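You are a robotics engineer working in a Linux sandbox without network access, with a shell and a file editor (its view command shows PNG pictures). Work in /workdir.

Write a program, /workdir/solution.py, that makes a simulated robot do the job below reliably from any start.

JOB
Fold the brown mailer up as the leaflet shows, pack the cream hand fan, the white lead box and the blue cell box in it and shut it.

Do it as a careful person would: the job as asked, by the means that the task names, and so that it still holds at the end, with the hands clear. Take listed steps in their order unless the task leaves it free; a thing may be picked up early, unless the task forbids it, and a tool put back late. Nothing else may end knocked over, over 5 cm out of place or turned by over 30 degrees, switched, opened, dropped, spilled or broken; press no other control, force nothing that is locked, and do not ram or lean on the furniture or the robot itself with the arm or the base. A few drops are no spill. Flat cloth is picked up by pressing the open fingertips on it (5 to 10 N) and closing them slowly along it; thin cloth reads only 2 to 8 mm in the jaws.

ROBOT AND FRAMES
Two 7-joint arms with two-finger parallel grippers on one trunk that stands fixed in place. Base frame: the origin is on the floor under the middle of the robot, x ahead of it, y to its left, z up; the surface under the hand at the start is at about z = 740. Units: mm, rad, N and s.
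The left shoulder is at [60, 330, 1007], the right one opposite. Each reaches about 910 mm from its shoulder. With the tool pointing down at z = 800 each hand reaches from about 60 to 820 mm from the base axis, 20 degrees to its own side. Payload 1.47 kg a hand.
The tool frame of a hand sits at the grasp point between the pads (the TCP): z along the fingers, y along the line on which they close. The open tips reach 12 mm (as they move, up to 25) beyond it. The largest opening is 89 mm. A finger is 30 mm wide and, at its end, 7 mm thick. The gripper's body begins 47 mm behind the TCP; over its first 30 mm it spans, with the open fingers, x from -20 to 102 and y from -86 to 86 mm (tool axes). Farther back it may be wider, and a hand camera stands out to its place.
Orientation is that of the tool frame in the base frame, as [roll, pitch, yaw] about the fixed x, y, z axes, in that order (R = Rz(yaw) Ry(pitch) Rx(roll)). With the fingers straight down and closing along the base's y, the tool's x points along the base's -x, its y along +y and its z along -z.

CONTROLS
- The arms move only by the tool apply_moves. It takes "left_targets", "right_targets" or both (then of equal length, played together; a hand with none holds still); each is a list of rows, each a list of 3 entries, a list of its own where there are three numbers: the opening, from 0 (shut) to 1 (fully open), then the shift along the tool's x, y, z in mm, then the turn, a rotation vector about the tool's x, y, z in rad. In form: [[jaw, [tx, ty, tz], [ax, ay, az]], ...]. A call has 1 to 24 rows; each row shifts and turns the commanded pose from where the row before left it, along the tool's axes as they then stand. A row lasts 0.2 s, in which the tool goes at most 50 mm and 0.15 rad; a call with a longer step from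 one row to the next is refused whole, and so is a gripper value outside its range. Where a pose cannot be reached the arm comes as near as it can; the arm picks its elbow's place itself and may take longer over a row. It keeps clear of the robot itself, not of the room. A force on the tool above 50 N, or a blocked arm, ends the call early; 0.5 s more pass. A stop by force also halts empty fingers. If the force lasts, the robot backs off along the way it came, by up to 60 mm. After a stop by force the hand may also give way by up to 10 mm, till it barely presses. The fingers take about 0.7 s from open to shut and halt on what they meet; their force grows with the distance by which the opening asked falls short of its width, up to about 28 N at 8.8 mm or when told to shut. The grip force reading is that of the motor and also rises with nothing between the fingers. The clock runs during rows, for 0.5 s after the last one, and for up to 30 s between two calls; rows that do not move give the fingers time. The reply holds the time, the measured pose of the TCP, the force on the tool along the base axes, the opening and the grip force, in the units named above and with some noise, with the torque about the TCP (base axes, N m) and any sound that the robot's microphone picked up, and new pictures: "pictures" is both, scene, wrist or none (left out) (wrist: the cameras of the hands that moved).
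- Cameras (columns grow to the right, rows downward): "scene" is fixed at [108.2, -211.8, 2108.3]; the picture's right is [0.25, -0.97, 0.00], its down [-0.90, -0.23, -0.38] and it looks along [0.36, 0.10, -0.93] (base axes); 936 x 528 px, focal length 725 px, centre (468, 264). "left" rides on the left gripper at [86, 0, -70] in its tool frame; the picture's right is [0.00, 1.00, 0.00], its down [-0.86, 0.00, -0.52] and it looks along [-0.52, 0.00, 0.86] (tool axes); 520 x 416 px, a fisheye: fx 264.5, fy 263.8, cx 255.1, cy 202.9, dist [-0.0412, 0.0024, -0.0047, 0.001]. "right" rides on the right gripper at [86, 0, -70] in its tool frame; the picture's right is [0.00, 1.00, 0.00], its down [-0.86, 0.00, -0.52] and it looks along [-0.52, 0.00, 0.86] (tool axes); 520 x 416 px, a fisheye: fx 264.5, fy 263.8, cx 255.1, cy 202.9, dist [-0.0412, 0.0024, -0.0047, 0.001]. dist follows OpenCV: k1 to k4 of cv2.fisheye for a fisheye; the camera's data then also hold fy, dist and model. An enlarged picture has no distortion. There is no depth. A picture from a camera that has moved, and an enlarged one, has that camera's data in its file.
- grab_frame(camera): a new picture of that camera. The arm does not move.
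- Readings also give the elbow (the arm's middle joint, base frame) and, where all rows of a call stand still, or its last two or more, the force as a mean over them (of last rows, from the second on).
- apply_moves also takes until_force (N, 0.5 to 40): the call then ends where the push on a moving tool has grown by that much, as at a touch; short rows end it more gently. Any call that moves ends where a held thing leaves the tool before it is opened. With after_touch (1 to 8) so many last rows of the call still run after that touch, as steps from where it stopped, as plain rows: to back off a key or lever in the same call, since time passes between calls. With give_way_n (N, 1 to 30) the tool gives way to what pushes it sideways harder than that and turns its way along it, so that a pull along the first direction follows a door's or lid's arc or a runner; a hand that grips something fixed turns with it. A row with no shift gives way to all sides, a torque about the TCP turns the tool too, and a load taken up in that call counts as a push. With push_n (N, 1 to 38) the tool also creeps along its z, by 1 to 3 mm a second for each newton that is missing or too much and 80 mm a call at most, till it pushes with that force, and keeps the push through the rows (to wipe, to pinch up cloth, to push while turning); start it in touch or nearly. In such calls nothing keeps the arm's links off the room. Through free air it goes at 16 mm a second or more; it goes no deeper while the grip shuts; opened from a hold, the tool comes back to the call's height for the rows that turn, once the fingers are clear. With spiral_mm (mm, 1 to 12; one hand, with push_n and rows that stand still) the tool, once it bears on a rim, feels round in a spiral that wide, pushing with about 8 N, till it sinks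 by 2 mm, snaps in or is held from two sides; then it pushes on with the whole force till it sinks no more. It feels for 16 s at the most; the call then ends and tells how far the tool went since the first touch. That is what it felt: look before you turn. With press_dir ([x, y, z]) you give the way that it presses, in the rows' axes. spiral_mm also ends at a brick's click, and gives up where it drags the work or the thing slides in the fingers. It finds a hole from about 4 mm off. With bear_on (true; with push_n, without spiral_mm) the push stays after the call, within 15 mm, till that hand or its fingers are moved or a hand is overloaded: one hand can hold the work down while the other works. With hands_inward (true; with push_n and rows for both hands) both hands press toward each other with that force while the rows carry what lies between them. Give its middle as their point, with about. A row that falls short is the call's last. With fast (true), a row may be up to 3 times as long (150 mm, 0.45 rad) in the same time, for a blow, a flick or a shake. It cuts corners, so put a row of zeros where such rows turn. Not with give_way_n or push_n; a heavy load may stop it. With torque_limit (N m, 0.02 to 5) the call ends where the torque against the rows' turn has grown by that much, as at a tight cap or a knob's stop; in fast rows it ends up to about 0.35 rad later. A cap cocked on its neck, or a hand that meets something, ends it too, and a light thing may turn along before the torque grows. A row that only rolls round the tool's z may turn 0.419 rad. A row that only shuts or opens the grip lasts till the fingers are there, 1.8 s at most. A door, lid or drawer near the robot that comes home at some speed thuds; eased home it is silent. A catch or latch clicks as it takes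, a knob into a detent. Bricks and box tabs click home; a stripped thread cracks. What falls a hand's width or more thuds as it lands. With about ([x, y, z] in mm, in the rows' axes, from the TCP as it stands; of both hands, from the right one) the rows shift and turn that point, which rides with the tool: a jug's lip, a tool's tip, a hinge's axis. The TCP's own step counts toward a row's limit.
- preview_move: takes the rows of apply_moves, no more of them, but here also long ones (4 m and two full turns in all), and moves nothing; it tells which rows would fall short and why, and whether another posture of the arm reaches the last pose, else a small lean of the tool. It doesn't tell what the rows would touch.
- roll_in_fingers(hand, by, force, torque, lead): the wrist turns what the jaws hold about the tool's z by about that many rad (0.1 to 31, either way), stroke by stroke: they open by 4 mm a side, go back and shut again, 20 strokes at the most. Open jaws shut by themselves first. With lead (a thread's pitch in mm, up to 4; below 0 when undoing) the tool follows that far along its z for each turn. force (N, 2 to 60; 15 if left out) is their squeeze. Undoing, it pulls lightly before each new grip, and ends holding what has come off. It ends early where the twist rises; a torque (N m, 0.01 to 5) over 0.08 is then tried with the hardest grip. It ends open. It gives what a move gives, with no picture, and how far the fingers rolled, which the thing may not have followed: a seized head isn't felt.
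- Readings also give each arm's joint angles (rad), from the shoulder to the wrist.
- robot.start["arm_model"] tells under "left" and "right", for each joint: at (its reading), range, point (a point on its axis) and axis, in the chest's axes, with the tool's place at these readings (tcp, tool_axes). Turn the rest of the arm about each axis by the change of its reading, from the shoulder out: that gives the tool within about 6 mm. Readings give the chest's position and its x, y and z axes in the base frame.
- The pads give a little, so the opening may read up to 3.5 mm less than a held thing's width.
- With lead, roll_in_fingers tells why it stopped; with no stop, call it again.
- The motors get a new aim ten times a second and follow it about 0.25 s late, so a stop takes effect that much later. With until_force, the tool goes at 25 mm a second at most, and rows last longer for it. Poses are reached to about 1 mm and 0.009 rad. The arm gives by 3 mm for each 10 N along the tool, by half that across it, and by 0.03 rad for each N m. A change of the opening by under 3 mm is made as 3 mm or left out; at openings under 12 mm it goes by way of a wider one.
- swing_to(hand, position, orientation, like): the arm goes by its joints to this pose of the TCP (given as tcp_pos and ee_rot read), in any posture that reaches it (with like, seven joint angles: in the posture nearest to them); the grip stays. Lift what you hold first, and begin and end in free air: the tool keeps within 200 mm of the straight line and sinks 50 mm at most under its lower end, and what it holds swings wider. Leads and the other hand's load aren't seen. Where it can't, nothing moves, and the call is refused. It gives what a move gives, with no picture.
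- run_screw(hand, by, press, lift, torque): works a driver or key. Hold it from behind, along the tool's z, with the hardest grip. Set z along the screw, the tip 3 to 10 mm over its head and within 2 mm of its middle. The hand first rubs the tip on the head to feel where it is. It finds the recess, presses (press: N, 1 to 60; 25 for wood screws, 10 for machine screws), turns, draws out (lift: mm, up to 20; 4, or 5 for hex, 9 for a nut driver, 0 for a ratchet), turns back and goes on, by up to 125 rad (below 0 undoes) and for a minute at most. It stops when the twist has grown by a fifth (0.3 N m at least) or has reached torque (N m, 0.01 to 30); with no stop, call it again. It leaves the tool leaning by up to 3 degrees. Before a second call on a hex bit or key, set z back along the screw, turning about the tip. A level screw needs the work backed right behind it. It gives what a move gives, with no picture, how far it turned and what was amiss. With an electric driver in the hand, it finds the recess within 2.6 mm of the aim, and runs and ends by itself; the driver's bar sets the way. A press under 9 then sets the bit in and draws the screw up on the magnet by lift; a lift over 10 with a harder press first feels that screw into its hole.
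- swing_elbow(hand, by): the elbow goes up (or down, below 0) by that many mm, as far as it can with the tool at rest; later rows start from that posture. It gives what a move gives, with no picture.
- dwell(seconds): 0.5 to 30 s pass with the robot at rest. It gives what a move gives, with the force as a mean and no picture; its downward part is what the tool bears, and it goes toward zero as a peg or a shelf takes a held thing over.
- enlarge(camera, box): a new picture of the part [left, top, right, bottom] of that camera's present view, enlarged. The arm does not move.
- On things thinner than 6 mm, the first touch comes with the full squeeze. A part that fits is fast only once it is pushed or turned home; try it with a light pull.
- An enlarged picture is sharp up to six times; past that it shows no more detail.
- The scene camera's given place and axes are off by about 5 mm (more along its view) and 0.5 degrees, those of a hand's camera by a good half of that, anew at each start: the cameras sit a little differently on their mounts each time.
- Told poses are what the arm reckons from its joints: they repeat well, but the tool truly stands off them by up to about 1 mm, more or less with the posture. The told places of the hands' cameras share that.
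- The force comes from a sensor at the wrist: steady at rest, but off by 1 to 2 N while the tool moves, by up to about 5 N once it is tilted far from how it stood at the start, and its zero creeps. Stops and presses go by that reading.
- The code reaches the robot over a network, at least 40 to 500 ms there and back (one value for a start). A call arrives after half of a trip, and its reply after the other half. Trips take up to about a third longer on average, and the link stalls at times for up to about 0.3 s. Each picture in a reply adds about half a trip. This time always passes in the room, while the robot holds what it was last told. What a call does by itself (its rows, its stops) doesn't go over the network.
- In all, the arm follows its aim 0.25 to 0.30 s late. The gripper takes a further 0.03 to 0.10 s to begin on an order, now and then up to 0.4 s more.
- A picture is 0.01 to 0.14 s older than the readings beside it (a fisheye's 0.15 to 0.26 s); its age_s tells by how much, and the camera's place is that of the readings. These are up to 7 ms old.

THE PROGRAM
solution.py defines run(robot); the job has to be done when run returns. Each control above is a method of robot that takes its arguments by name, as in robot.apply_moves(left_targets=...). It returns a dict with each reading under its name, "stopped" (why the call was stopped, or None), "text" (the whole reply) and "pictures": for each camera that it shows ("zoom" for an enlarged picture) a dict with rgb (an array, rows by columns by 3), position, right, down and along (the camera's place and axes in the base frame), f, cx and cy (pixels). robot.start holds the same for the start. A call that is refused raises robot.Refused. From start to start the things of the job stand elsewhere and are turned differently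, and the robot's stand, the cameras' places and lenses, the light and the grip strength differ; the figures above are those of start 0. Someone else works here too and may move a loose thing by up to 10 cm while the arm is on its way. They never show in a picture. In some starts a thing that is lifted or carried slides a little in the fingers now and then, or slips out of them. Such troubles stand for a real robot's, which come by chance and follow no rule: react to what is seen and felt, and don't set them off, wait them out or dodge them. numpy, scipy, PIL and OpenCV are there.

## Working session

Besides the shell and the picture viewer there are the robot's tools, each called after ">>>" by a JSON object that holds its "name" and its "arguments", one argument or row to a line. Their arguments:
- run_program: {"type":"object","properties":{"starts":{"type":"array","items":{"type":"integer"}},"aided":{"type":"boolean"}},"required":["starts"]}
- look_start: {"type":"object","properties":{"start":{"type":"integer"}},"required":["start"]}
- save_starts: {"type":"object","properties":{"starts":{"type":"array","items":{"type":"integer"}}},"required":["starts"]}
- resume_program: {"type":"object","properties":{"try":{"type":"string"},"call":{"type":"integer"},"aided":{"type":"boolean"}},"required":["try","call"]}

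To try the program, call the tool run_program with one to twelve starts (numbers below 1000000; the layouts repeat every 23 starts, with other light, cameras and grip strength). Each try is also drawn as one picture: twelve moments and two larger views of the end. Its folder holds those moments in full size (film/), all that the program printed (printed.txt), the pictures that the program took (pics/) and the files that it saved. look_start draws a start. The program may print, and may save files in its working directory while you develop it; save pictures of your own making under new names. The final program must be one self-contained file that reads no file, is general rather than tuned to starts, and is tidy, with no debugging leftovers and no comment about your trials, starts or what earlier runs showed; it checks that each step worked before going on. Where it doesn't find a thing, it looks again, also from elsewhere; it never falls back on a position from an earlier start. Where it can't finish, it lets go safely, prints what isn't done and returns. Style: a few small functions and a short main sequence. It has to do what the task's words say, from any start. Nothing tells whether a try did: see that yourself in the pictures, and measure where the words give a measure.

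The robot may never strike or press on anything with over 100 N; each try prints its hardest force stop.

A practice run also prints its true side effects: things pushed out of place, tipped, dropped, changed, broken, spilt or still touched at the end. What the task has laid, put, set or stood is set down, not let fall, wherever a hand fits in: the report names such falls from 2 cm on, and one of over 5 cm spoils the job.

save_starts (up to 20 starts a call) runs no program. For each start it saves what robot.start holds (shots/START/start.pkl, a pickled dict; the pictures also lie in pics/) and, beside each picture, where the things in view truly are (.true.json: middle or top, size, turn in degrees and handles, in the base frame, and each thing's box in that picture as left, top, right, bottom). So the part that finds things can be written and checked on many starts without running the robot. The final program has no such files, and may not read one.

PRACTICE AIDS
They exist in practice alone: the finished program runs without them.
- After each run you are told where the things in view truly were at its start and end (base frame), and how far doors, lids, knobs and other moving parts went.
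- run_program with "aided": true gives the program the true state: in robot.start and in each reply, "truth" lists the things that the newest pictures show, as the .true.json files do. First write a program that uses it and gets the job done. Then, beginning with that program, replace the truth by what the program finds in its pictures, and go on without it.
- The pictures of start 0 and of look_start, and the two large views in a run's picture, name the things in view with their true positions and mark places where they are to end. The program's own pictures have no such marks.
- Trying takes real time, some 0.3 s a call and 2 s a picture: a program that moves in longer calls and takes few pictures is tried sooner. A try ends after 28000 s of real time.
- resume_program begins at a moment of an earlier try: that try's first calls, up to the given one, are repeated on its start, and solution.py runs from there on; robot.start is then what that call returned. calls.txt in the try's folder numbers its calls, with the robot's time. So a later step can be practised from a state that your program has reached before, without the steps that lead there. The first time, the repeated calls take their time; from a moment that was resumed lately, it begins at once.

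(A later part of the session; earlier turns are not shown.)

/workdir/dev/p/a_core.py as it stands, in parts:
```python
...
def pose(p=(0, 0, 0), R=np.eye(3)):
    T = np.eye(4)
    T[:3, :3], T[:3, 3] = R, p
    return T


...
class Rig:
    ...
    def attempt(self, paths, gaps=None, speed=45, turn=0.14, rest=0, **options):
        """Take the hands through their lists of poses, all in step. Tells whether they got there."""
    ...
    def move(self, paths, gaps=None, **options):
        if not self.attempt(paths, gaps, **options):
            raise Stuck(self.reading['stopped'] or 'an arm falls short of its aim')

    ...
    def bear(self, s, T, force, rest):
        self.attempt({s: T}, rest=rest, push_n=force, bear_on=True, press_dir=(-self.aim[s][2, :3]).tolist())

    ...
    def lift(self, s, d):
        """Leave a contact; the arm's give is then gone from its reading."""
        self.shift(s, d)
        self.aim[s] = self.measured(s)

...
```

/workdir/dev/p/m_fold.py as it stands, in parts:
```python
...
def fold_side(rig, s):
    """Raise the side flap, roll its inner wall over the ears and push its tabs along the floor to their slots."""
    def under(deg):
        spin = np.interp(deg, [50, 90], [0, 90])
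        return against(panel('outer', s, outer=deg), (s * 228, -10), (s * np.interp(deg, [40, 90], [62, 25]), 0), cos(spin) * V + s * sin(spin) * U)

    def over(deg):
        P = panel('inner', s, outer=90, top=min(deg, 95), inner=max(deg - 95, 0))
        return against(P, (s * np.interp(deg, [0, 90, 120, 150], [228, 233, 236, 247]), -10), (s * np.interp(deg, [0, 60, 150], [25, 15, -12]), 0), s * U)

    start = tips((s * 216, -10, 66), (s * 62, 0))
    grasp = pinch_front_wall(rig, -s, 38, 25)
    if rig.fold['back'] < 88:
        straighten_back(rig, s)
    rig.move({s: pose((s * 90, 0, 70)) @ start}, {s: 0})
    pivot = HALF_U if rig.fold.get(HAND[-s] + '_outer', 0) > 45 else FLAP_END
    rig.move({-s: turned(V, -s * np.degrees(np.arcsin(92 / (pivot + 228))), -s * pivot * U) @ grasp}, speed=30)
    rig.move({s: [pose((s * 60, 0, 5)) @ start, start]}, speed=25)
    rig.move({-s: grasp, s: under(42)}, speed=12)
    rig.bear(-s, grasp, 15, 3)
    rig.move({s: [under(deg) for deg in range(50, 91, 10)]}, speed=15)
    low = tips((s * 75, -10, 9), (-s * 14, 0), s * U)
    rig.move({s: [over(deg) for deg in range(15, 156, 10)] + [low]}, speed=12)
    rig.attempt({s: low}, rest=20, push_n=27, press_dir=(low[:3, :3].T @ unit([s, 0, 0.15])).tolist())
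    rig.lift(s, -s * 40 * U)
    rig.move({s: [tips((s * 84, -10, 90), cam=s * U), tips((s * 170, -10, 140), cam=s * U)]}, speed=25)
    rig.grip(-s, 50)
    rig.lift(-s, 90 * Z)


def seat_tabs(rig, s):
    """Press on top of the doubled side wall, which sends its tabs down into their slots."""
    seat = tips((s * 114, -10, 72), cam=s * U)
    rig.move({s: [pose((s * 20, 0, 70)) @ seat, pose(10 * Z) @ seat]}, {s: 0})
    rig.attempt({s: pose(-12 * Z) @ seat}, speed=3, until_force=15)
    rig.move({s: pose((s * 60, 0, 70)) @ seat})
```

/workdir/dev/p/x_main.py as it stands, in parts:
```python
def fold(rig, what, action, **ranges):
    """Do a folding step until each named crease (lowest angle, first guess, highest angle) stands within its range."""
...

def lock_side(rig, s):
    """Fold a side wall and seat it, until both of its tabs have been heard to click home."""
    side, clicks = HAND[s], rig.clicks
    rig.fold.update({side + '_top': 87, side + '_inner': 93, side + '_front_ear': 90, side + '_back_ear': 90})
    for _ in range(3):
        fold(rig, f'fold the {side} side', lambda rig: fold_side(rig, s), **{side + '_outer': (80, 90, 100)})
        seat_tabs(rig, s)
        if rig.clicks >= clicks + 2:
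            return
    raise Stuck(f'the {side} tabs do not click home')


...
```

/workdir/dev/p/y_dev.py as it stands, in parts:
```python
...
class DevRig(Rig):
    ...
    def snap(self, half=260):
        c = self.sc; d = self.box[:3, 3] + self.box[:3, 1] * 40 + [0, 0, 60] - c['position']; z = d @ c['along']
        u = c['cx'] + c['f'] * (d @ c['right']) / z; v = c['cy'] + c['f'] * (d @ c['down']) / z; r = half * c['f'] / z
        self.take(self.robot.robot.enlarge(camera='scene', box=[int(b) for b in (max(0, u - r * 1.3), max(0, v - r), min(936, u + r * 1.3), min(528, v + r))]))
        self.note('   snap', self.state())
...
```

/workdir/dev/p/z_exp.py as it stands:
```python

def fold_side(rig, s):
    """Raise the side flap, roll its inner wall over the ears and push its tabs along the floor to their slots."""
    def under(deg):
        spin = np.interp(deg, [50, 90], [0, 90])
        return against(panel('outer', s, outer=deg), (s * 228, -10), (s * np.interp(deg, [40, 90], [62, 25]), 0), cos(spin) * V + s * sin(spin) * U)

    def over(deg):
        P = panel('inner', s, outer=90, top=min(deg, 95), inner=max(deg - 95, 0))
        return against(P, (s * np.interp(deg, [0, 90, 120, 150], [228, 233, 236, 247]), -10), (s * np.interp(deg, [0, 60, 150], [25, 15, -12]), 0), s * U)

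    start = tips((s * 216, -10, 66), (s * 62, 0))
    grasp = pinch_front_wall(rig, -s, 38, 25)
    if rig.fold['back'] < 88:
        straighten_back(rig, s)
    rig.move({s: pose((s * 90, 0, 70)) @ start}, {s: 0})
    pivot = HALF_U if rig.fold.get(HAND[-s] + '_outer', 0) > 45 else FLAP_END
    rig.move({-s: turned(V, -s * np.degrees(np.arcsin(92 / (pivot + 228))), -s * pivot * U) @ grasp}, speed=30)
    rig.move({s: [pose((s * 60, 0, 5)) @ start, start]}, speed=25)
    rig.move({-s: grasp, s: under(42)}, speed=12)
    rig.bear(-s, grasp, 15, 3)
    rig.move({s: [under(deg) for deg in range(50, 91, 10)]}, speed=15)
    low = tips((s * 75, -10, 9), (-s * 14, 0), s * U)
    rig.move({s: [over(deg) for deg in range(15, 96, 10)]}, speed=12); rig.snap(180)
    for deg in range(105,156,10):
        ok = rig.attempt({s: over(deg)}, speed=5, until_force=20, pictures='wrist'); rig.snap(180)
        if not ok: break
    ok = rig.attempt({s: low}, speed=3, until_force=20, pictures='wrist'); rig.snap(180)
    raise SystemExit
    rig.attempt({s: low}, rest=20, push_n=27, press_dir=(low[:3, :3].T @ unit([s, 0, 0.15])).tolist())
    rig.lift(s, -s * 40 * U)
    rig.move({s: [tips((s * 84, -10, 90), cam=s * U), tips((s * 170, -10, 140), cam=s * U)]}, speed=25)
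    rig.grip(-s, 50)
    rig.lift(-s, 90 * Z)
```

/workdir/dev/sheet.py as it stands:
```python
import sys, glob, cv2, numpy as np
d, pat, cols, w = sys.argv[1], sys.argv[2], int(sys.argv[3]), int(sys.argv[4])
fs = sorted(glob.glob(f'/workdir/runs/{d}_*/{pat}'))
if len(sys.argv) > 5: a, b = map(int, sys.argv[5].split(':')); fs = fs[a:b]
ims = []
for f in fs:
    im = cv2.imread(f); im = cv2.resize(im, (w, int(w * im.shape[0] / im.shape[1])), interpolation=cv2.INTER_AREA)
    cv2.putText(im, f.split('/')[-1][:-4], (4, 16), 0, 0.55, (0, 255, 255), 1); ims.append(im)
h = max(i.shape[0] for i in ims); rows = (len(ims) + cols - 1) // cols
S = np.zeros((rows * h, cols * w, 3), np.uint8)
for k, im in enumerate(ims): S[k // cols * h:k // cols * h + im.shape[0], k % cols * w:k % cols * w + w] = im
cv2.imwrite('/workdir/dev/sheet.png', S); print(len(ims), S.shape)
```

```bash
cd /workdir/dev; tail -22 ../runs/064_start42/log.txt | cut -c1-220; python3 sheet.py 064_start42 "pics/*zoom.png" 4 400 0:8
```

```text
141 t324 fold_side:1101 r[306  -9 136] F[0 0 0] g0
142 t325 fold_side:1103 l[-50 -77  84] F[0 0 0] g3
143 t328 fold_side:1104 r[218  -8  67] F[4 1 1] g0
144 t329 fold_side:1105 l[-39 -75  44] F[-1  1  3] g3 r[204 -10  69] F[ 1 -1 -1] g0
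145 t331 fold_side:1106 l[-39 -75  43] F[-2 -2 14] g3
146 t335 fold_side:1107 r[133 -11 111] F[ 1 -1  0] g0
147 t356 fold_side:1109 r[70 -8 76] F[ 3 -1  8] g0
   snap d=[-2.4  3.5  0.7] t0 bw=77 fw=90 lbe=83 lfe=82 rbe=94 rfe=90 riw=58 rlw=12 row=90 rwt=37
148 t357 fold_side:1111 r[68 -8 70] F[ 2 -1  8] g0
   snap d=[-2.4  3.5  0.7] t0 bw=78 fw=90 lbe=83 lfe=82 rbe=93 rfe=90 riw=72 rlw=12 row=90 rwt=33
149 t359 fold_side:1111 r[67 -8 64] F[1 0 8] g0
   snap d=[-2.4  3.5  0.7] t0 bw=78 fw=90 lbe=83 lfe=82 rbe=92 rfe=90 riw=81 rlw=12 row=90 rwt=32
150 t361 fold_side:1111 r[66 -8 57] F[-1  1  7] g0
   snap d=[-2.4  3.5  0.7] t0 bw=79 fw=90 lbe=83 lfe=82 rbe=92 rfe=90 riw=91 rlw=12 row=90 rwt=32
151 t363 fold_side:1111 r[65 -8 48] F[-1  0  7] g0
   snap d=[-1.4  3.5  0.7] t0 bw=80 fw=90 lbe=83 lfe=82 rbe=89 rfe=90 riw=98 rlw=12 row=89 rwt=33
152 t364 fold_side:1111 r[66 -8 39] F[-2  1  7] g0
   snap d=[-1.4  3.5  0.7] t0 bw=80 fw=90 lbe=83 lfe=82 rbe=89 rfe=90 riw=104 rlw=12 row=89 rwt=36
153 t366 fold_side:1111 r[69 -8 32] F[-4  0  8] g0
   snap d=[-1.4  3.5  0.7] t0 bw=81 fw=90 lbe=83 lfe=82 rbe=90 rfe=90 riw=108 rlw=12 row=89 rwt=40
154 t369 fold_side:1113 r[ 71 -10  12] F[-2  0  2] g0
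   snap d=[-1.4  4.5  0.7] t0 bw=82 fw=90 lbe=83 lfe=82 rbe=90 rfe=90 riw=113 rlw=12 row=90 rwt=45Traceback (most recent call last):
  File "/workdir/dev/sheet.py", line 9, in <module>
    h = max(i.shape[0] for i in ims); rows = (len(ims) + cols - 1) // cols
ValueError: max() iterable argument is empty
```

View /workdir/dev/sheet.png

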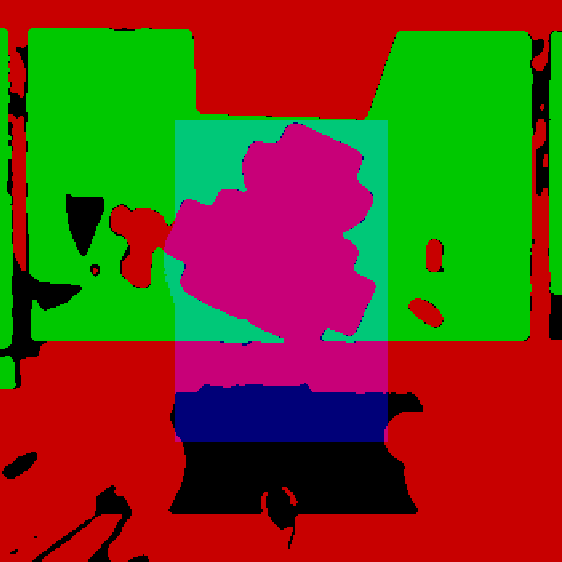

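```bash
cd /workdir/dev; ls ../runs/064_start42/pics | tail -30; cat sheet.py
```

```text
185_zoom.json
185_zoom.png
186_right.json
186_right.png
187_zoom.json
187_zoom.png
188_right.json
188_right.png
189_zoom.json
189_zoom.png
190_right.json
190_right.png
191_zoom.json
191_zoom.png
192_right.json
192_right.png
193_zoom.json
193_zoom.png
194_right.json
194_right.png
195_zoom.json
195_zoom.png
196_right.json
196_right.png
197_zoom.json
197_zoom.png
198_right.json
198_right.png
199_zoom.json
199_zoom.png
import sys, glob, cv2, numpy as np
d, pat, cols, w = sys.argv[1], sys.argv[2], int(sys.argv[3]), int(sys.argv[4])
fs = sorted(glob.glob(f'/workdir/runs/{d}_*/{pat}'))
if len(sys.argv) > 5: a, b = map(int, sys.argv[5].split(':')); fs = fs[a:b]
ims = []
for f in fs:
    im = cv2.imread(f); im = cv2.resize(im, (w, int(w * im.shape[0] / im.shape[1])), interpolation=cv2.INTER_AREA)
    cv2.putText(im, f.split('/')[-1][:-4], (4, 16), 0, 0.55, (0, 255, 255), 1); ims.append(im)
h = max(i.shape[0] for i in ims); rows = (len(ims) + cols - 1) // cols
S = np.zeros((rows * h, cols * w, 3), np.uint8)
for k, im in enumerate(ims): S[k // cols * h:k // cols * h + im.shape[0], k % cols * w:k % cols * w + w] = im
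cv2.imwrite('/workdir/dev/sheet.png', S); print(len(ims), S.shape)
```

```bash
cd /workdir/dev; python3 sheet.py 064 "pics/1[89]*.png" 4 420 5:17
```

```text
10 (1008, 1680, 3)
```

View /workdir/dev/sheet.png

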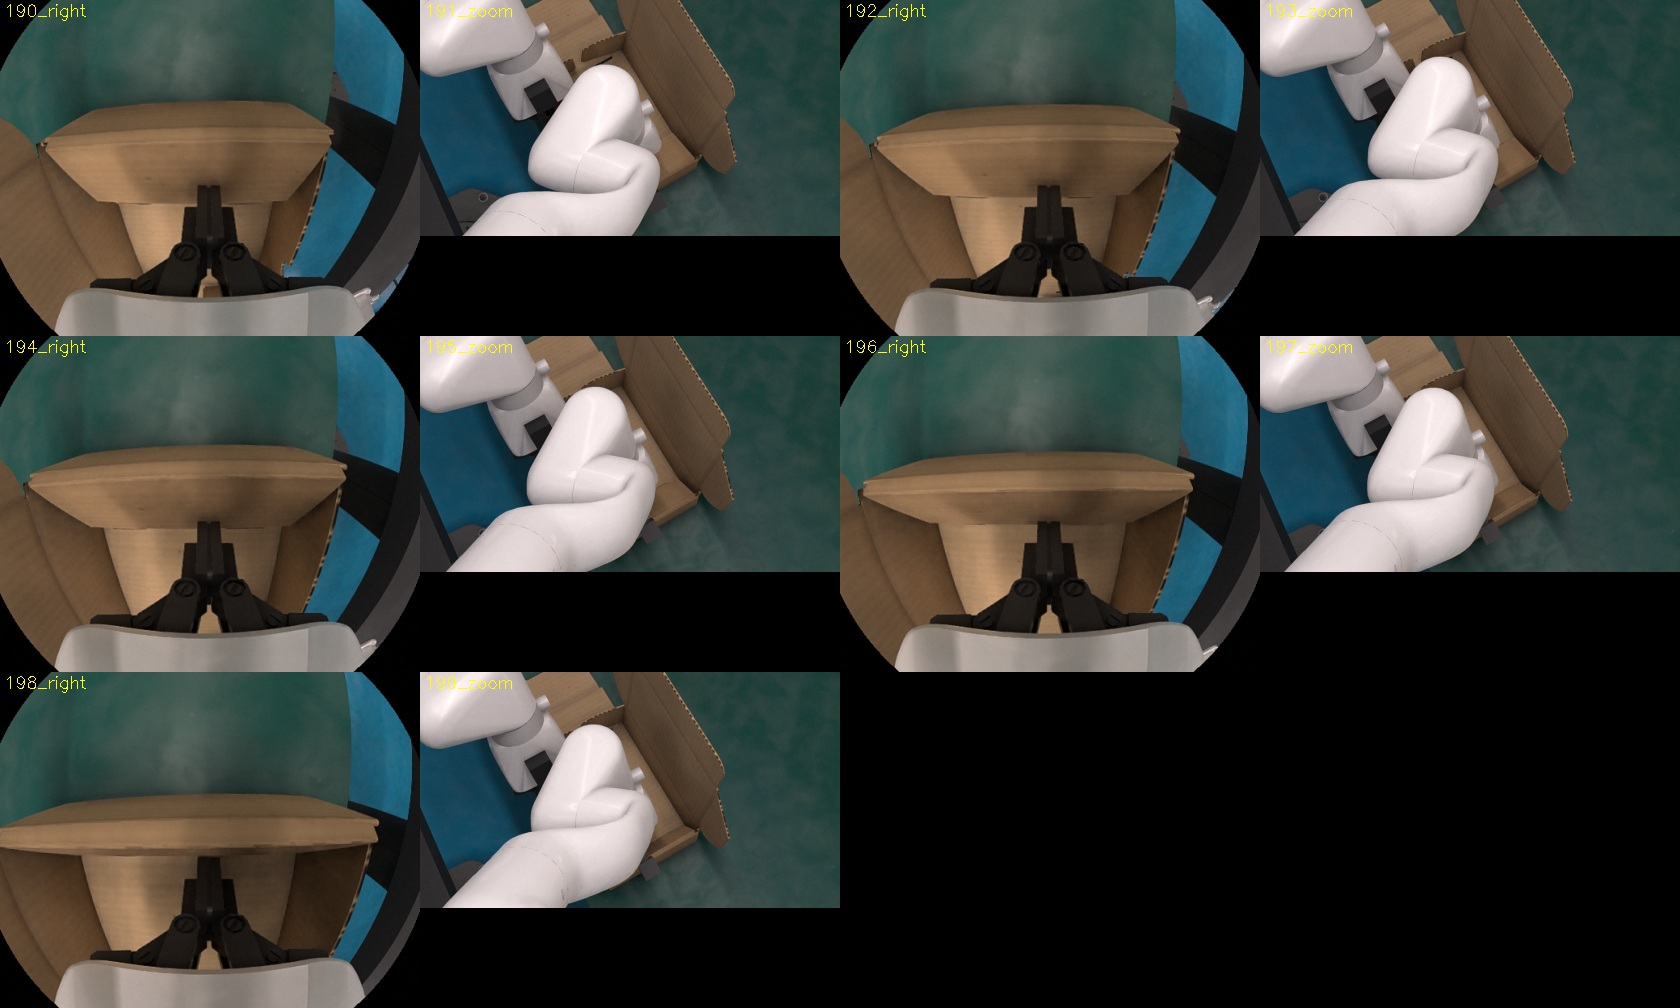

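```bash
cd /workdir/dev; python3 - <<'E'
src=open('p/m_fold.py').read()
i=src.index('def fold_side'); j=src.index('def seat_tabs')
f=src[i:j]
f=f.replace("    rig.move({s: pose((s * 90, 0, 70)) @ start}, {s: 0})\n","    rig.snap(180); rig.move({s: pose((s * 90, 0, 70)) @ start}, {s: 0}); rig.snap(180)\n")
f=f.replace("    rig.bear(-s, grasp, 15, 3)\n","    rig.snap(180); rig.bear(-s, grasp, 15, 3); rig.snap(180)\n")
f=f.replace("    rig.move({s: [under(deg) for deg in range(50, 91, 10)]}, speed=15)\n","""    rig.move({s: [under(deg) for deg in range(50, 71, 10)]}, speed=15); rig.snap(180)
    rig.move({s: [under(deg) for deg in range(80, 91, 10)]}, speed=15, pictures='wrist'); rig.snap(180)
""")
f=f.replace("    rig.move({s: [over(deg) for deg in range(15, 156, 10)] + [low]}, speed=12)\n","""    for a in range(15,96,20):
        rig.move({s: [over(deg) for deg in (a,a+10)]}, speed=12, pictures='wrist'); rig.snap(180)
    rig.attempt({s: [over(deg) for deg in range(115,156,10)]}, speed=12, pictures='wrist'); rig.snap(180)
    ok = rig.attempt({s: low}, speed=12, pictures='wrist'); rig.snap(180)
    raise SystemExit
""")
open('p/z_exp.py','w').write('\n\n'+f)
E
./rp 063_start42 140
```

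```text
REPLAY = ('063_start42', 140)
```

>>> {"name": "resume_program", "arguments": {
  "try": "063_start42",
  "call": 140,
  "aided": true
}}

```text
start 42: the program ran to its end; ended at 368 s after 27 calls; force stops 0; side effects: mailer front is still touched; mailer right inner is still touched; picture: runs/065_start42/film.png
truly, at the start (base frame, mm): brown mailer middle [505.0, -117.0, 741.0], turned -77.0 degrees; cream hand fan middle [553.0, 300.0, 761.0], turned -57.0 degrees; brown mailer inside top [509.0, -116.0, 743.0], turned -77.0 degrees; white lead box middle [466.0, -455.0, 750.0], turned 144.0 degrees; blue cell box middle [761.0, -303.0, 751.0], turned -65.0 degrees; brown mailer left inner wall middle [454.0, 104.0, 741.0], turned to 0.0 degrees (shut 90.0, open 0.0); brown mailer left wall top middle [462.0, 68.0, 741.0], turned to 0.0 degrees (shut 90.0, open 0.0); brown mailer left outer wall middle [471.0, 31.0, 741.0], turned to 0.0 degrees (shut 90.0, open 0.0); brown mailer left front ear middle [365.0, 4.0, 741.0], turned to -0.0 degrees (shut 90.0, open 0.0); brown mailer left back ear middle [578.0, 53.0, 741.0], turned to 0.0 degrees (shut 90.0, open 0.0); brown mailer right front ear middle [432.0, -288.0, 741.0], turned to -0.0 degrees (shut 90.0, open 0.0); brown mailer front wall middle [397.0, -142.0, 741.0], turned to 0.0 degrees (shut 90.0, open 0.0); brown mailer right outer wall middle [539.0, -266.0, 741.0], turned to 0.0 degrees (shut 90.0, open 0.0); brown mailer right wall top middle [548.0, -302.0, 741.0], turned to 0.0 degrees (shut 90.0, open 0.0); brown mailer left lid wing middle [691.0, 62.0, 741.0], turned to 0.0 degrees (shut 90.0, open 0.0); brown mailer right inner wall middle [556.0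, -338.0, 741.0], turned to 0.0 degrees (shut 90.0, open 0.0)
truly, at the end (base frame, mm): brown mailer middle [460.0, 12.0, 741.0], turned -87.0 degrees; cream hand fan middle [503.0, 368.0, 761.0], turned -57.0 degrees; brown mailer inside top [464.0, 12.0, 743.0], turned -87.0 degrees; white lead box middle [466.0, -455.0, 750.0], turned 144.0 degrees; blue cell box middle [671.0, -422.0, 751.0], turned -64.0 degrees; brown mailer right inner wall middle [465.0, -88.0, 777.0], turned to 61.6 degrees (shut 90.0, open 0.0); brown mailer right outer wall middle [466.0, -106.0, 776.0], turned to 90.0 degrees (shut 90.0, open 0.0); brown mailer right front ear middle [425.0, -105.0, 774.0], turned to 89.7 degrees (shut 90.0, open 0.0); brown mailer front wall middle [384.0, 8.0, 775.0], turned to 89.9 degrees (shut 90.0, open 0.0); brown mailer right wall top middle [466.0, -103.0, 809.0], turned to 98.6 degrees (shut 90.0, open 0.0); brown mailer right back ear middle [510.0, -101.0, 776.0], turned to 89.7 degrees (shut 90.0, open 0.0); brown mailer left front ear middle [412.0, 129.0, 774.0], turned to 81.7 degrees (shut 90.0, open 0.0); brown mailer back wall middle [539.0, 16.0, 776.0], turned to 86.3 degrees (shut 90.0, open 0.0); brown mailer left back ear middle [498.0, 133.0, 776.0], turned to 82.7 degrees (shut 90.0, open 0.0); brown mailer left outer wall middle [452.0, 164.0, 742.0], turned to 0.6 degrees (shut 90.0, open 0.0); brown mailer right lid wing middle [550.0, -116.0, 887.0], turned to 7.8 degrees (shut 90.0, open 0.0)
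truly, parts that move: brown mailer left inner wall turns from 90 (shut) to 0 (open) degrees: 0 at the start, 0 to 4.1 on the way, 1 at the end; brown mailer left wall top turns from 90 (shut) to 0 (open) degrees: 0 at the start, 0 to 4.6 on the way, 1.7 at the end; brown mailer left outer wall turns from 90 (shut) to 0 (open) degrees: 0 at the start, -0.1 to 6.8 on the way, 0.6 at the end; brown mailer left front ear turns from 90 (shut) to 0 (open) degrees: -0 at the start, -16.3 to 157.7 on the way, 81.7 at the end; brown mailer left back ear turns from 90 (shut) to 0 (open) degrees: 0 at the start, -74 to 157.5 on the way, 82.7 at the end; brown mailer right front ear turns from 90 (shut) to 0 (open) degrees: -0 at the start, -16.3 to 158.6 on the way, 89.7 at the end; brown mailer front wall turns from 90 (shut) to 0 (open) degrees: 0 at the start, 0 to 142.7 on the way, 89.9 at the end; brown mailer right outer wall turns from 90 (shut) to 0 (open) degrees: 0 at the start, -0.1 to 90.4 on the way, 90 at the end
['== fold the right side'] 129s real
```

```bash
cd /workdir/dev; tail -30 ../runs/065_start42/log.txt | cut -c1-200; ls ../runs/065_start42/pics/*png | tail -22 | xargs -n1 basename | tr '\n' ' '
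```

```text
138 t317 straighten_back:832 r[ 61 125 101] F[3 0 2] g0
139 t319 straighten_back:833 r[ 59  86 111] F[0 1 0] g0
140 t322 straighten_back:834 r[228 128  98] F[0 0 0] g0
   snap d=[-0.5  0.5 -0.3] t0 bw=90 fw=90 lbe=83 lfe=82 rbe=86 rfe=82 rlw=9
141 t341 fold_side:1101 r[305 -10 137] F[1 0 0] g0
   snap d=[ 0.5  0.4 -0.3] t0 bw=90 fw=90 lbe=83 lfe=82 rfe=82
142 t343 fold_side:1103 l[-51 -77  84] F[0 0 0] g3
143 t345 fold_side:1104 r[216  -9  67] F[4 1 0] g0
144 t347 fold_side:1105 l[-39 -76  44] F[-1  0  3] g3 r[205 -10  69] F[ 0  0 -1] g0
   snap d=[-0.5  0.5 -0.3] t0 bw=89 fw=90 lbe=83 lfe=82 rbe=86 rfe=86 riw=5 rlw=9 row=39 rwt=6
145 t349 fold_side:1106 l[-38 -76  43] F[-3 -3 15] g3
   snap d=[-0.5  0.5 -0.3] t0 bw=89 fw=90 lbe=83 lfe=82 rbe=86 rfe=87 riw=5 rlw=9 row=40 rwt=6
146 t352 fold_side:1107 r[170 -10 100] F[ 3  0 -2] g0
   snap d=[-0.5  1.5  0.7] t0 bw=88 fw=90 lbe=83 lfe=82 rbe=88 rfe=89 riw=4 rlw=10 row=66 rwt=5
147 t355 fold_side:1108 r[132 -10 112] F[ 1 -1  0] g0
   snap d=[-1.4  3.5  0.7] t0 bw=80 fw=90 lbe=83 lfe=82 rbe=89 rfe=90 riw=4 rlw=8 row=87 rwt=4
148 t357 fold_side:1111 r[111 -10 115] F[3 0 0] g0
   snap d=[-1.4  3.5  0.7] t0 bw=80 fw=90 lbe=83 lfe=82 rbe=91 rfe=90 riw=11 rlw=8 row=90 rwt=13
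149 t358 fold_side:1111 r[ 93 -10 108] F[3 0 1] g0
   snap d=[-1.4  3.5  0.7] t0 fw=90 lbe=83 lfe=82 rbe=92 rfe=90 riw=14 rlw=8 row=90 rwt=30
150 t360 fold_side:1111 r[ 79 -10  95] F[2 0 1] g0
   snap d=[-1.4  3.5  0.7] t0 fw=90 lbe=83 lfe=82 rbe=94 rfe=90 riw=13 rlw=8 row=90 rwt=50
151 t362 fold_side:1111 r[ 72 -10  78] F[ 2 -1  4] g0
   snap d=[-1.4  3.5  0.7] t0 bw=82 fw=90 lfe=82 rbe=96 rfe=90 riw=12 rlw=8 row=90 rwt=70
152 t364 fold_side:1111 r[70 -9 69] F[2 0 6] g0
   snap d=[-1.4  3.5  0.7] t0 bw=84 fw=90 lbe=83 lfe=82 rbe=96 rfe=90 riw=20 rlw=8 row=90 rwt=80
153 t366 fold_side:1112 r[ 75 -10  27] F[-2  0  3] g0
   snap d=[-1.4  3.5  0.7] t0 bw=86 fw=90 lbe=83 lfe=82 rbe=91 rfe=90 riw=55 rlw=8 row=90 rwt=99
154 t368 fold_side:1113 r[ 75 -10  11] F[-1  0  2] g0
   snap d=[-1.4  3.5  0.7] t0 bw=86 fw=90 lbe=83 lfe=82 rbe=90 rfe=90 riw=62 rlw=8 row=90 rwt=99
176_zoom.png 179_zoom.png 183_zoom.png 185_zoom.png 187_zoom.png 188_right.png 189_zoom.png 190_right.png 191_zoom.png 193_right.png 194_zoom.png 195_right.png 196_zoom.png 197_right.png 198_zoom.png 199_right.png 200_zoom.png 201_right.png 202_zoom.png 203_right.png 204_zoom.png 
```

```bash
cd /workdir/dev; python3 sheet.py 065 "pics/1[89]*.png" 3 600 4:10
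```

```text
6 (960, 1800, 3)
```

View /workdir/dev/sheet.png

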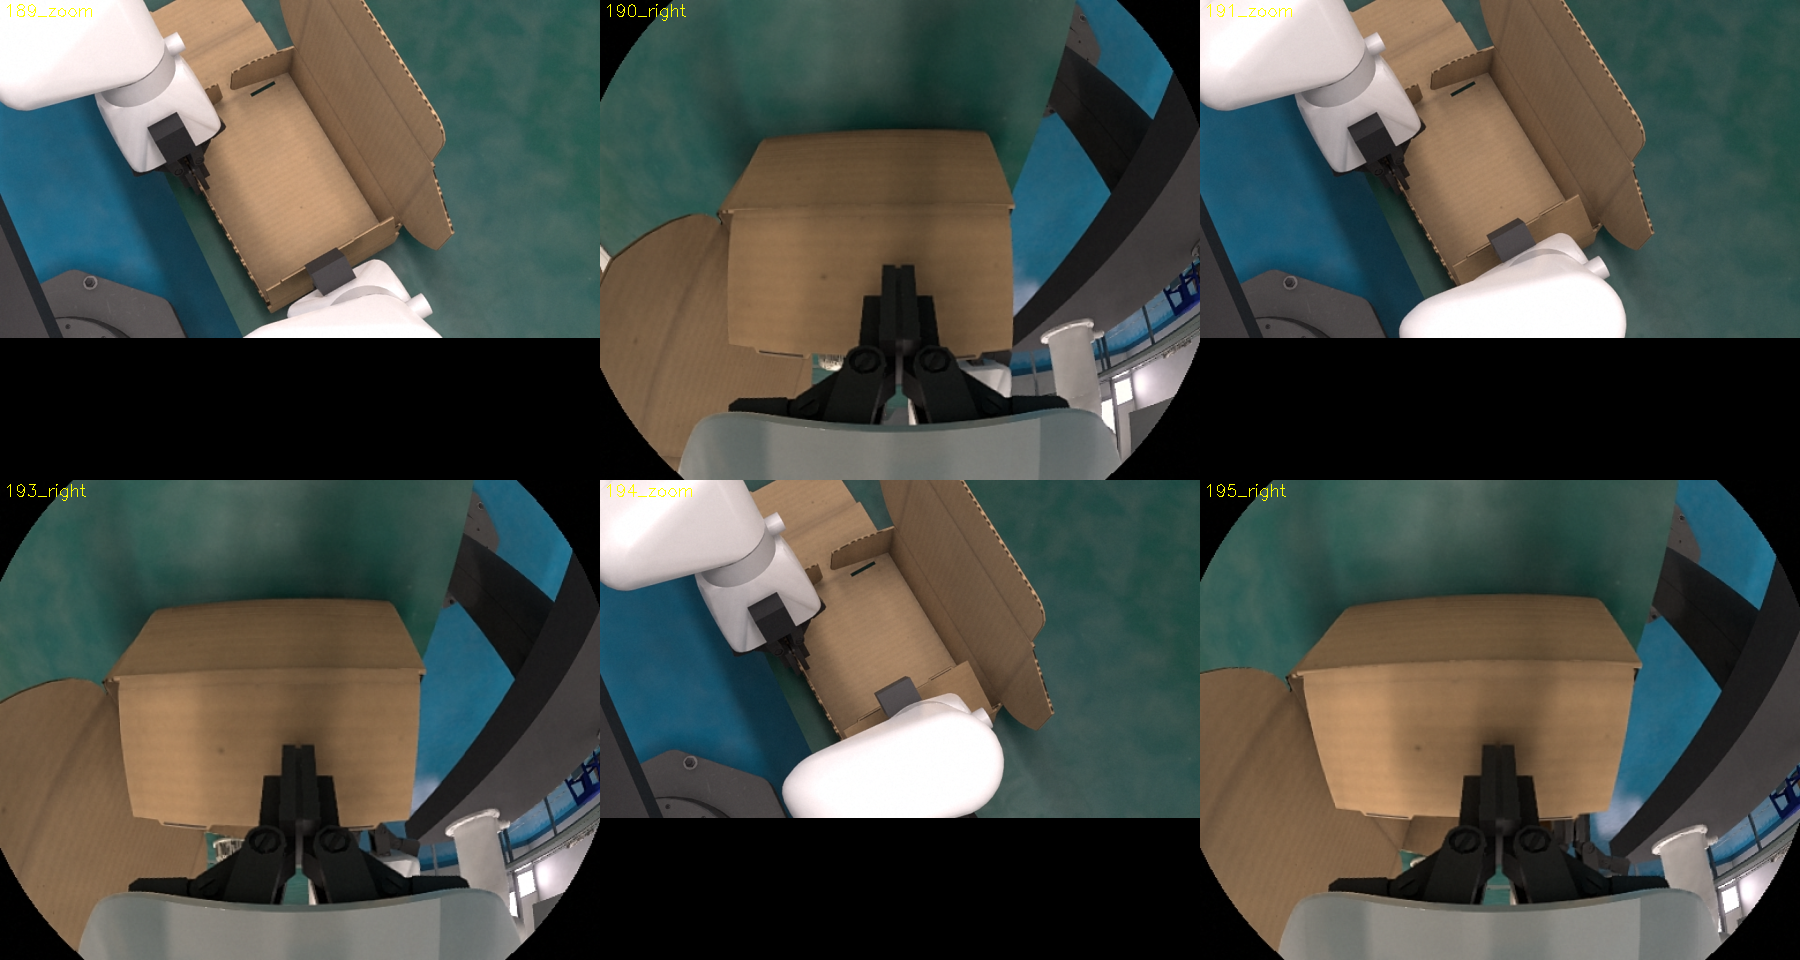

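```bash
cd /workdir/dev; grep -h -A40 "turn the left ears" ../runs/06[13]_*/log.txt ../runs/057*/log.txt | grep LOOK | grep -E "lfe=.* lbe=.*\|" | sed 's/.*seen [0-9.]* //' | cut -c1-150 | head -20
python3 - <<'E'
src=open('p/m_fold.py').read()
i=src.index('def fold_side'); j=src.index('def seat_tabs')
f=src[i:j]
f=f.replace("    rig.move({s: [over(deg) for deg in range(15, 156, 10)] + [low]}, speed=12)\n","""    rig.attempt({s: [over(deg) for deg in range(15, 156, 10)] + [low]}, speed=12, until_force=30); rig.snap(180)
""")
f=f.replace("    rig.lift(s, -s * 40 * U)\n","    rig.snap(180); rig.lift(s, -s * 40 * U); rig.snap(180)\n")
f+='''

def lock_side(rig, s):
    fold(rig, f'fold the right side', lambda rig: fold_side(rig, s), **{'right_outer': (80, 90, 100)})
    seat_tabs(rig, s); rig.snap(180)
    raise SystemExit
'''
f=f.replace("def lock_side(rig, s):\n","def lock_side(rig, s):\n    side='right'; rig.fold.update({side + '_top': 87, side + '_inner': 93, side + '_front_ear': 90, side + '_back_ear': 90})\n")
open('p/z_exp.py','w').write('\n\n'+f)
E
./rp 063_start42 146
```

```text
l=-5 f=69 b=83 lfe=84 lbe=88 | true d=[ 1.6  0.6 -0.3] t0 lbe=83 lfe=82 rbe=85 rfe=82 rlw=7
l=-6 f=70 b=82 lfe=80 lbe=80 | true d=[ 0.7 -0.4  0.3] t0 lbe=86 lfe=83 rbe=85 rfe=83 rlw=8
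l=-6 f=69 b=82 lfe=86 lbe=85 | true d=[-0.9 -1.3  0. ] t0 lbe=83 lfe=81 rbe=81 rfe=82 rlw=8
l=-8 f=66 b=85 lfe=84 lbe=84 | true d=[ 0.7 -1.3 -0. ] t0 lbe=83 lfe=82 rbe=82 rfe=82 rlw=9
l=-7 f=67 b=84 lfe=84 lbe=80 | true d=[0.5 0.1 0.5] t0 lbe=82 lfe=82 rbe=82 rfe=82 rlw=8
l=-7 f=70 b=84 lfe=83 lbe=80 | true d=[-0.  -1.   0.2] t0 lbe=85 lfe=83 rbe=85 rfe=83 rlw=9
l=-6 f=66 b=84 lfe=84 lbe=80 | true d=[ 0.7 -0.6  0.4] t0 lbe=82 lfe=82 rbe=85 rfe=82 rlw=7
l=-7 f=69 b=83 lfe=80 lbe=81 | true d=[ 0.4 -1.6 -0.3] t0 lbe=83 lfe=82 rbe=86 rfe=82 rlw=9
l=-8 f=68 b=83 lfe=82 lbe=82 | true d=[ 1.5 -0.3 -0. ] t0 lbe=83 lfe=81 rbe=84 rfe=81 rlw=10
l=-7 f=66 b=84 lfe=85 lbe=81 | true d=[ 1.2 -0.2 -0.2] t0 lbe=83 lfe=82 rbe=82 rfe=84 rlw=8
l=-7 f=67 b=84 lfe=82 lbe=83 | true d=[ 1.  -0.4  0.3] t0 lbe=82 lfe=82 rbe=82 rfe=83 rlw=8
l=-8 f=69 b=82 lfe=79 lbe=79 | true d=[ 0.3 -1.4  0.3] t0 lbe=83 lfe=81 rbe=83 rfe=81 rlw=8
l=-11 f=67 b=85 lfe=79 lbe=81 | true d=[ 0.  -0.5 -0. ] t0 lbe=82 lfe=81 rbe=84 rfe=81 rlw=8
l=-5 f=70 b=81 lfe=75 lbe=87 | true d=[ 1.1 -0.5  0.6] t0 lbe=82 lfe=81 rbe=81 rfe=83 rlw=8
l=-7 f=68 b=83 lfe=81 lbe=92 | true d=[ 0.3 -1.4 -0.1] t0 lbe=84 lfe=82 rbe=83 rfe=83 rlw=9
l=-5 f=69 b=81 lfe=77 lbe=77 | true d=[ 1.7 -1.8  0.5] t0 lbe=83 lfe=80 rbe=84 rfe=80 rlw=8
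l=-7 f=67 b=86 lfe=92 lbe=83 | true d=[ 0.5 -0.1 -0.8] t0 lbe=82 lfe=82 rbe=81 rfe=83 rlw=8
REPLAY = ('063_start42', 146)
```

>>> {"name": "resume_program", "arguments": {
  "try": "063_start42",
  "call": 146,
  "aided": true
}}

```text
start 42: the program ran to its end; ended at 562 s after 89 calls; force stops 3, the hardest at 67 N; side effects: none; picture: runs/066_start42/film.png
truly, at the start (base frame, mm): brown mailer middle [505.0, -117.0, 741.0], turned -77.0 degrees; cream hand fan middle [553.0, 300.0, 761.0], turned -57.0 degrees; brown mailer inside top [509.0, -116.0, 743.0], turned -77.0 degrees; white lead box middle [466.0, -455.0, 750.0], turned 144.0 degrees; blue cell box middle [761.0, -303.0, 751.0], turned -65.0 degrees; brown mailer left inner wall middle [454.0, 104.0, 741.0], turned to 0.0 degrees (shut 90.0, open 0.0); brown mailer left wall top middle [462.0, 68.0, 741.0], turned to 0.0 degrees (shut 90.0, open 0.0); brown mailer left outer wall middle [471.0, 31.0, 741.0], turned to 0.0 degrees (shut 90.0, open 0.0); brown mailer left front ear middle [365.0, 4.0, 741.0], turned to -0.0 degrees (shut 90.0, open 0.0); brown mailer left back ear middle [578.0, 53.0, 741.0], turned to 0.0 degrees (shut 90.0, open 0.0); brown mailer right front ear middle [432.0, -288.0, 741.0], turned to -0.0 degrees (shut 90.0, open 0.0); brown mailer front wall middle [397.0, -142.0, 741.0], turned to 0.0 degrees (shut 90.0, open 0.0); brown mailer right outer wall middle [539.0, -266.0, 741.0], turned to 0.0 degrees (shut 90.0, open 0.0); brown mailer right wall top middle [548.0, -302.0, 741.0], turned to 0.0 degrees (shut 90.0, open 0.0); brown mailer left lid wing middle [691.0, 62.0, 741.0], turned to 0.0 degrees (shut 90.0, open 0.0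); brown mailer right inner wall middle [556.0, -338.0, 741.0], turned to 0.0 degrees (shut 90.0, open 0.0)
truly, at the end (base frame, mm): brown mailer middle [465.0, 11.0, 741.0], turned -88.0 degrees; cream hand fan middle [503.0, 368.0, 761.0], turned -57.0 degrees; brown mailer inside top [469.0, 12.0, 743.0], turned -88.0 degrees; white lead box middle [466.0, -455.0, 750.0], turned 144.0 degrees; blue cell box middle [671.0, -422.0, 751.0], turned -64.0 degrees; brown mailer left lid wing middle [541.0, 147.0, 887.0], turned to 1.2 degrees (shut 90.0, open 0.0); brown mailer right lid wing middle [547.0, -118.0, 887.0], turned to 9.8 degrees (shut 90.0, open 0.0); brown mailer right inner wall middle [471.0, -146.0, 826.0], turned to 48.8 degrees (shut 90.0, open 0.0); brown mailer tuck flap middle [549.0, 15.0, 990.0], turned to -0.0 degrees (shut 90.0, open 0.0); brown mailer right wall top middle [471.0, -157.0, 792.0], turned to 18.6 degrees (shut 90.0, open 0.0); brown mailer left front ear middle [408.0, 129.0, 782.0], turned to 81.4 degrees (shut 90.0, open 0.0); brown mailer right front ear middle [418.0, -110.0, 782.0], turned to 82.5 degrees (shut 90.0, open 0.0); brown mailer right outer wall middle [470.0, -131.0, 766.0], turned to 44.6 degrees (shut 90.0, open 0.0); brown mailer left inner wall middle [456.0, 238.0, 743.0], turned to 1.0 degrees (shut 90.0, open 0.0); brown mailer lid middle [546.0, 15.0, 884.0], turned to 0.3 degrees (shut 90.0, open 0.0); brown mailer left wall top middle [458.0, 201.0, 742.0], turned to 1.0 degrees (shut 90.0, open 0.0)
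truly, parts that move: brown mailer left inner wall turns from 90 (shut) to 0 (open) degrees: 0 at the start, 0 to 1.7 on the way, 1 at the end; brown mailer left wall top turns from 90 (shut) to 0 (open) degrees: 0 at the start, 0 to 2 on the way, 1 at the end; brown mailer left outer wall turns from 90 (shut) to 0 (open) degrees: 0 at the start, 0 to 6.8 on the way, 0 at the end; brown mailer left front ear turns from 90 (shut) to 0 (open) degrees: -0 at the start, -0 to 81.7 on the way, 81.4 at the end; brown mailer left back ear turns from 90 (shut) to 0 (open) degrees: 0 at the start, 0 to 82.7 on the way, 82.3 at the end; brown mailer right front ear turns from 90 (shut) to 0 (open) degrees: -0 at the start, -0 to 89.6 on the way, 82.5 at the end; brown mailer front wall turns from 90 (shut) to 0 (open) degrees: 0 at the start, 0 to 91.7 on the way, 74.3 at the end; brown mailer right outer wall turns from 90 (shut) to 0 (open) degrees: 0 at the start, 0 to 88.9 on the way, 44.6 at the end
Not done: could not fold the right side
['== fold the right side'] 356s real
```

```bash
cd /workdir/dev; sed -n '/^146/,$p' ../runs/066_start42/log.txt | grep -v view_from | cut -c1-200 | head -40
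```

```text
146 t335 fold_side:1107 r[133 -11 111] F[ 1 -1  0] g0
147 t360 fold_side:1109 r[61 -5 57] F[ 0 -1  3] g0 !! stopped in row 16 (right hand): the force on the tool changed by asked.; the commanded pos
   snap d=[-2.4  3.5  0.7] t0 bw=78 fw=90 lbe=83 lfe=82 rbe=89 rfe=90 riw=90 rlw=12 row=89 rwt=27
148 t362 fold_side:1110 r[62 -2 48] F[-1  0  4] g0 !! stopped in row 4 (right hand): the force on the tool passed its limit at 57 N (the reading
   snap d=[-0.4  4.5  0.7] t0 bw=79 fw=90 lbe=83 lfe=82 rbe=89 rfe=90 riw=98 rlw=12 row=89 rwt=27
149 t363 fold_side:1111 r[24 -2 46] F[0 0 0] g0
   snap d=[-0.4  4.5  0.7] t0 bw=79 fw=90 lbe=83 lfe=82 rbe=86 rfe=87 riw=52 row=50 rwt=20
150 t366 fold_side:1112 r[170 -11 139] F[0 0 0] g0
151 t368 fold_side:1113 l[-38 -73  43] F[0 0 0] g50
152 t370 fold_side:1114 l[-39 -72 132] F[0 0 0] g50
LOOK [462.   11.8 -87.2] moved [-1.2  5.5  0.5] miss 0.046 seen 0.99 l=-12 f=76 b=88 ro=42 | true d=[ 0.8 -1.1  0.2] t0 lbe=83 lfe=82 rbe=86 rfe=82 riw=46 rlw=12 row=44 rwt=18
LOOK [461.7  11.5 -87.2] moved [-0.9  5.2  0.5] miss 0.047 seen 0.99 l=-11 f=76 b=87 ro=42 | true d=[ 0.5 -0.7  0.2] t0 lbe=83 lfe=82 rbe=86 rfe=82 riw=46 rlw=12 row=44 rwt=18
LOOK [462.1  11.7 -87.2] moved [-1.1  5.6  0.6] miss 0.047 seen 0.99 l=-12 f=75 b=88 ro=42 | true d=[ 0.7 -1.1  0.2] t0 lbe=83 lfe=82 rbe=86 rfe=82 riw=46 rlw=12 row=44 rwt=18
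LOOK [461.8  11.6 -87.2] moved [-1.   5.3  0.5] miss 0.047 seen 0.99 l=-11 f=76 b=87 ro=42 | true d=[ 0.6 -0.8  0.2] t0 lbe=83 lfe=82 rbe=86 rfe=82 riw=46 rlw=12 row=44 rwt=18
LOOK [460.5  12.6 -87.6] moved [-2.   4.1  0.1] miss 0.054 seen 0.90 l=-11 f=78 b=87 ro=42 | true d=[1.7 0.4 0.6] t0 lbe=83 lfe=82 rbe=86 rfe=82 riw=46 rlw=12 row=44 rwt=18
LOOK [460.3  12.4 -87.7] moved [-1.8  3.8  0. ] miss 0.052 seen 0.90 l=-12 f=78 b=88 ro=42 | true d=[1.4 0.7 0.7] t0 lbe=83 lfe=82 rbe=86 rfe=82 riw=46 rlw=12 row=44 rwt=18
LOOK [460.5  12.5 -87.7] moved [-1.9  4.1  0. ] miss 0.053 seen 0.90 l=-11 f=77 b=87 ro=42 | true d=[1.5 0.4 0.7] t0 lbe=83 lfe=82 rbe=86 rfe=82 riw=46 rlw=12 row=44 rwt=18
LOOK [460.2  12.3 -87.7] moved [-1.7  3.7  0. ] miss 0.053 seen 0.90 l=-12 f=78 b=88 ro=43 | true d=[1.3 0.7 0.7] t0 lbe=83 lfe=82 rbe=86 rfe=82 riw=46 rlw=12 row=44 rwt=18
LOOK [461.9  12.1 -87.2] moved [-1.4  5.4  0.5] miss 0.046 seen 0.99 l=-11 f=76 b=88 ro=42 | true d=[ 1.  -1.   0.2] t0 lbe=83 lfe=82 rbe=86 rfe=82 riw=46 rlw=12 row=44 rwt=18
LOOK [461.6  12.1 -87.3] moved [-1.4  5.1  0.4] miss 0.047 seen 0.99 l=-11 f=76 b=88 ro=42 | true d=[ 1.  -0.7  0.3] t0 lbe=83 lfe=82 rbe=86 rfe=82 riw=46 rlw=12 row=44 rwt=18
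LOOK [461.9  12.  -87.3] moved [-1.3  5.4  0.5] miss 0.046 seen 0.99 l=-12 f=76 b=88 ro=42 | true d=[ 0.9 -0.9  0.3] t0 lbe=83 lfe=82 rbe=86 rfe=82 riw=46 rlw=12 row=44 rwt=18
LOOK [461.7  12.2 -87.3] moved [-1.5  5.3  0.5] miss 0.046 seen 0.99 l=-11 f=76 b=87 ro=42 | true d=[ 1.1 -0.8  0.3] t0 lbe=83 lfe=82 rbe=86 rfe=82 riw=46 rlw=12 row=44 rwt=18
== fold the right side
166 t413 pinch_front_wall:736 l[-40 -92 107] F[0 0 0] g70
167 t415 pinch_front_wall:737 l[-41 -78  47] F[0 0 0] g70
168 t416 pinch_front_wall:738 l[-39 -77  42] F[1 0 0] g3
169 t419 straighten_back:832 r[ 62 125 101] F[3 0 1] g0
170 t422 straighten_back:833 r[ 60  85 111] F[0 1 0] g0
171 t424 straighten_back:834 r[230 127  98] F[0 0 0] g0
172 t426 fold_side:1101 r[306 -11 136] F[0 0 0] g0
173 t427 fold_side:1103 l[-50 -77  83] F[0 0 0] g3
174 t429 fold_side:1104 r[216 -10  65] F[0 0 0] g0
175 t431 fold_side:1105 l[-38 -77  42] F[0 0 0] g3 r[205 -10  69] F[0 0 0] g0
176 t433 fold_side:1106 l[-38 -77  42] F[-2 -3 14] g3
177 t437 fold_side:1107 r[133 -10 111] F[1 0 0] g0
178 t442 fold_side:1109 r[68 -8 66] F[2 0 3] g0 !! stopped in row 14 (right hand): the force on the tool changed by asked.; the commanded pos
   snap d=[-0.   0.1  0.3] t0 bw=88 fw=90 lbe=82 lfe=82 rbe=98 rfe=89 riw=88 rlw=10 row=69 rwt=28
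179 t444 fold_side:1110 r[67 -7 65] F[ 1 -3  7] g0 !! stopped in row 3 (right hand): the force on the tool passed its limit at 67 N (the reading
   snap d=[0.  1.1 0.3] t0 bw=89 fw=90 lbe=82 lfe=82 rbe=105 rfe=89 riw=90 rlw=10 row=70 rwt=27
180 t446 fold_side:1111 r[28 -6 64] F[0 0 0] g0
```

```bash
cd /workdir/dev; sed -n '/^180/,$p' ../runs/066_start42/log.txt | grep -v -E "view_from|LOOK" | cut -c1-200 | head -30; python3 sheet.py 066 "pics/*zoom.png" 3 600 0:9
```

```text
180 t446 fold_side:1111 r[28 -6 64] F[0 0 0] g0
   snap d=[0.1 2.1 0.3] t0 bw=88 fw=90 lbe=82 lfe=82 rbe=86 rfe=87 riw=53 row=50 rwt=21
181 t450 fold_side:1112 r[169  -9 140] F[0 0 0] g0
182 t451 fold_side:1113 l[-38 -76  43] F[0 0 0] g50
183 t452 fold_side:1114 l[-38 -76 133] F[0 0 0] g50
== fold the right side
197 t491 pinch_front_wall:736 l[-41 -90 107] F[0 0 0] g70
198 t492 pinch_front_wall:737 l[-41 -76  47] F[0 0 0] g70
199 t494 pinch_front_wall:738 l[-39 -76  42] F[0 0 1] g3
200 t496 fold_side:1101 r[304  -9 136] F[0 0 0] g0
201 t498 fold_side:1103 l[-50 -76  83] F[0 0 0] g3
202 t500 fold_side:1104 r[215 -11  65] F[0 0 0] g0
203 t501 fold_side:1105 l[-38 -76  42] F[0 0 1] g3 r[205 -10  69] F[0 0 0] g0
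204 t503 fold_side:1106 l[-38 -75  41] F[-2 -4 14] g3
205 t508 fold_side:1107 r[133 -11 110] F[0 0 0] g0
206 t513 fold_side:1109 r[ 63 -10  62] F[1 0 3] g0 !! stopped in row 15 (right hand): the force on the tool changed by asked.; the commanded pos
   snap d=[-1.3  1.9 -0. ] t0 bw=92 fw=90 lbe=82 lfe=81 rbe=101 rfe=89 riw=90 rlw=10 row=75 rwt=28
207 t515 fold_side:1110 r[63 -9 60] F[ 1 -2  6] g0 !! stopped in row 3 (right hand): the force on the tool passed its limit at 52 N (the reading
   snap d=[-0.3  1.9 -0. ] t0 bw=92 fw=90 lbe=82 lfe=81 rbe=101 rfe=89 riw=93 rlw=10 row=75 rwt=26
208 t517 fold_side:1111 r[23 -8 58] F[0 0 0] g0
   snap d=[-0.2  2.9 -0. ] t0 bw=88 fw=90 lbe=82 lfe=81 rbe=86 rfe=87 riw=54 row=51 rwt=21
209 t521 fold_side:1112 r[169 -11 140] F[0 0 0] g0
210 t522 fold_side:1113 l[-38 -74  42] F[0 0 0] g50
211 t524 fold_side:1114 l[-39 -74 132] F[0 0 0] g50
225 t561 let_go:193 r[263 -78 370] F[0 0 0] g89
226 t562 let_go:193 l[-263  -79  369] F[0 0 0] g89
9 (1014, 1800, 3)
```

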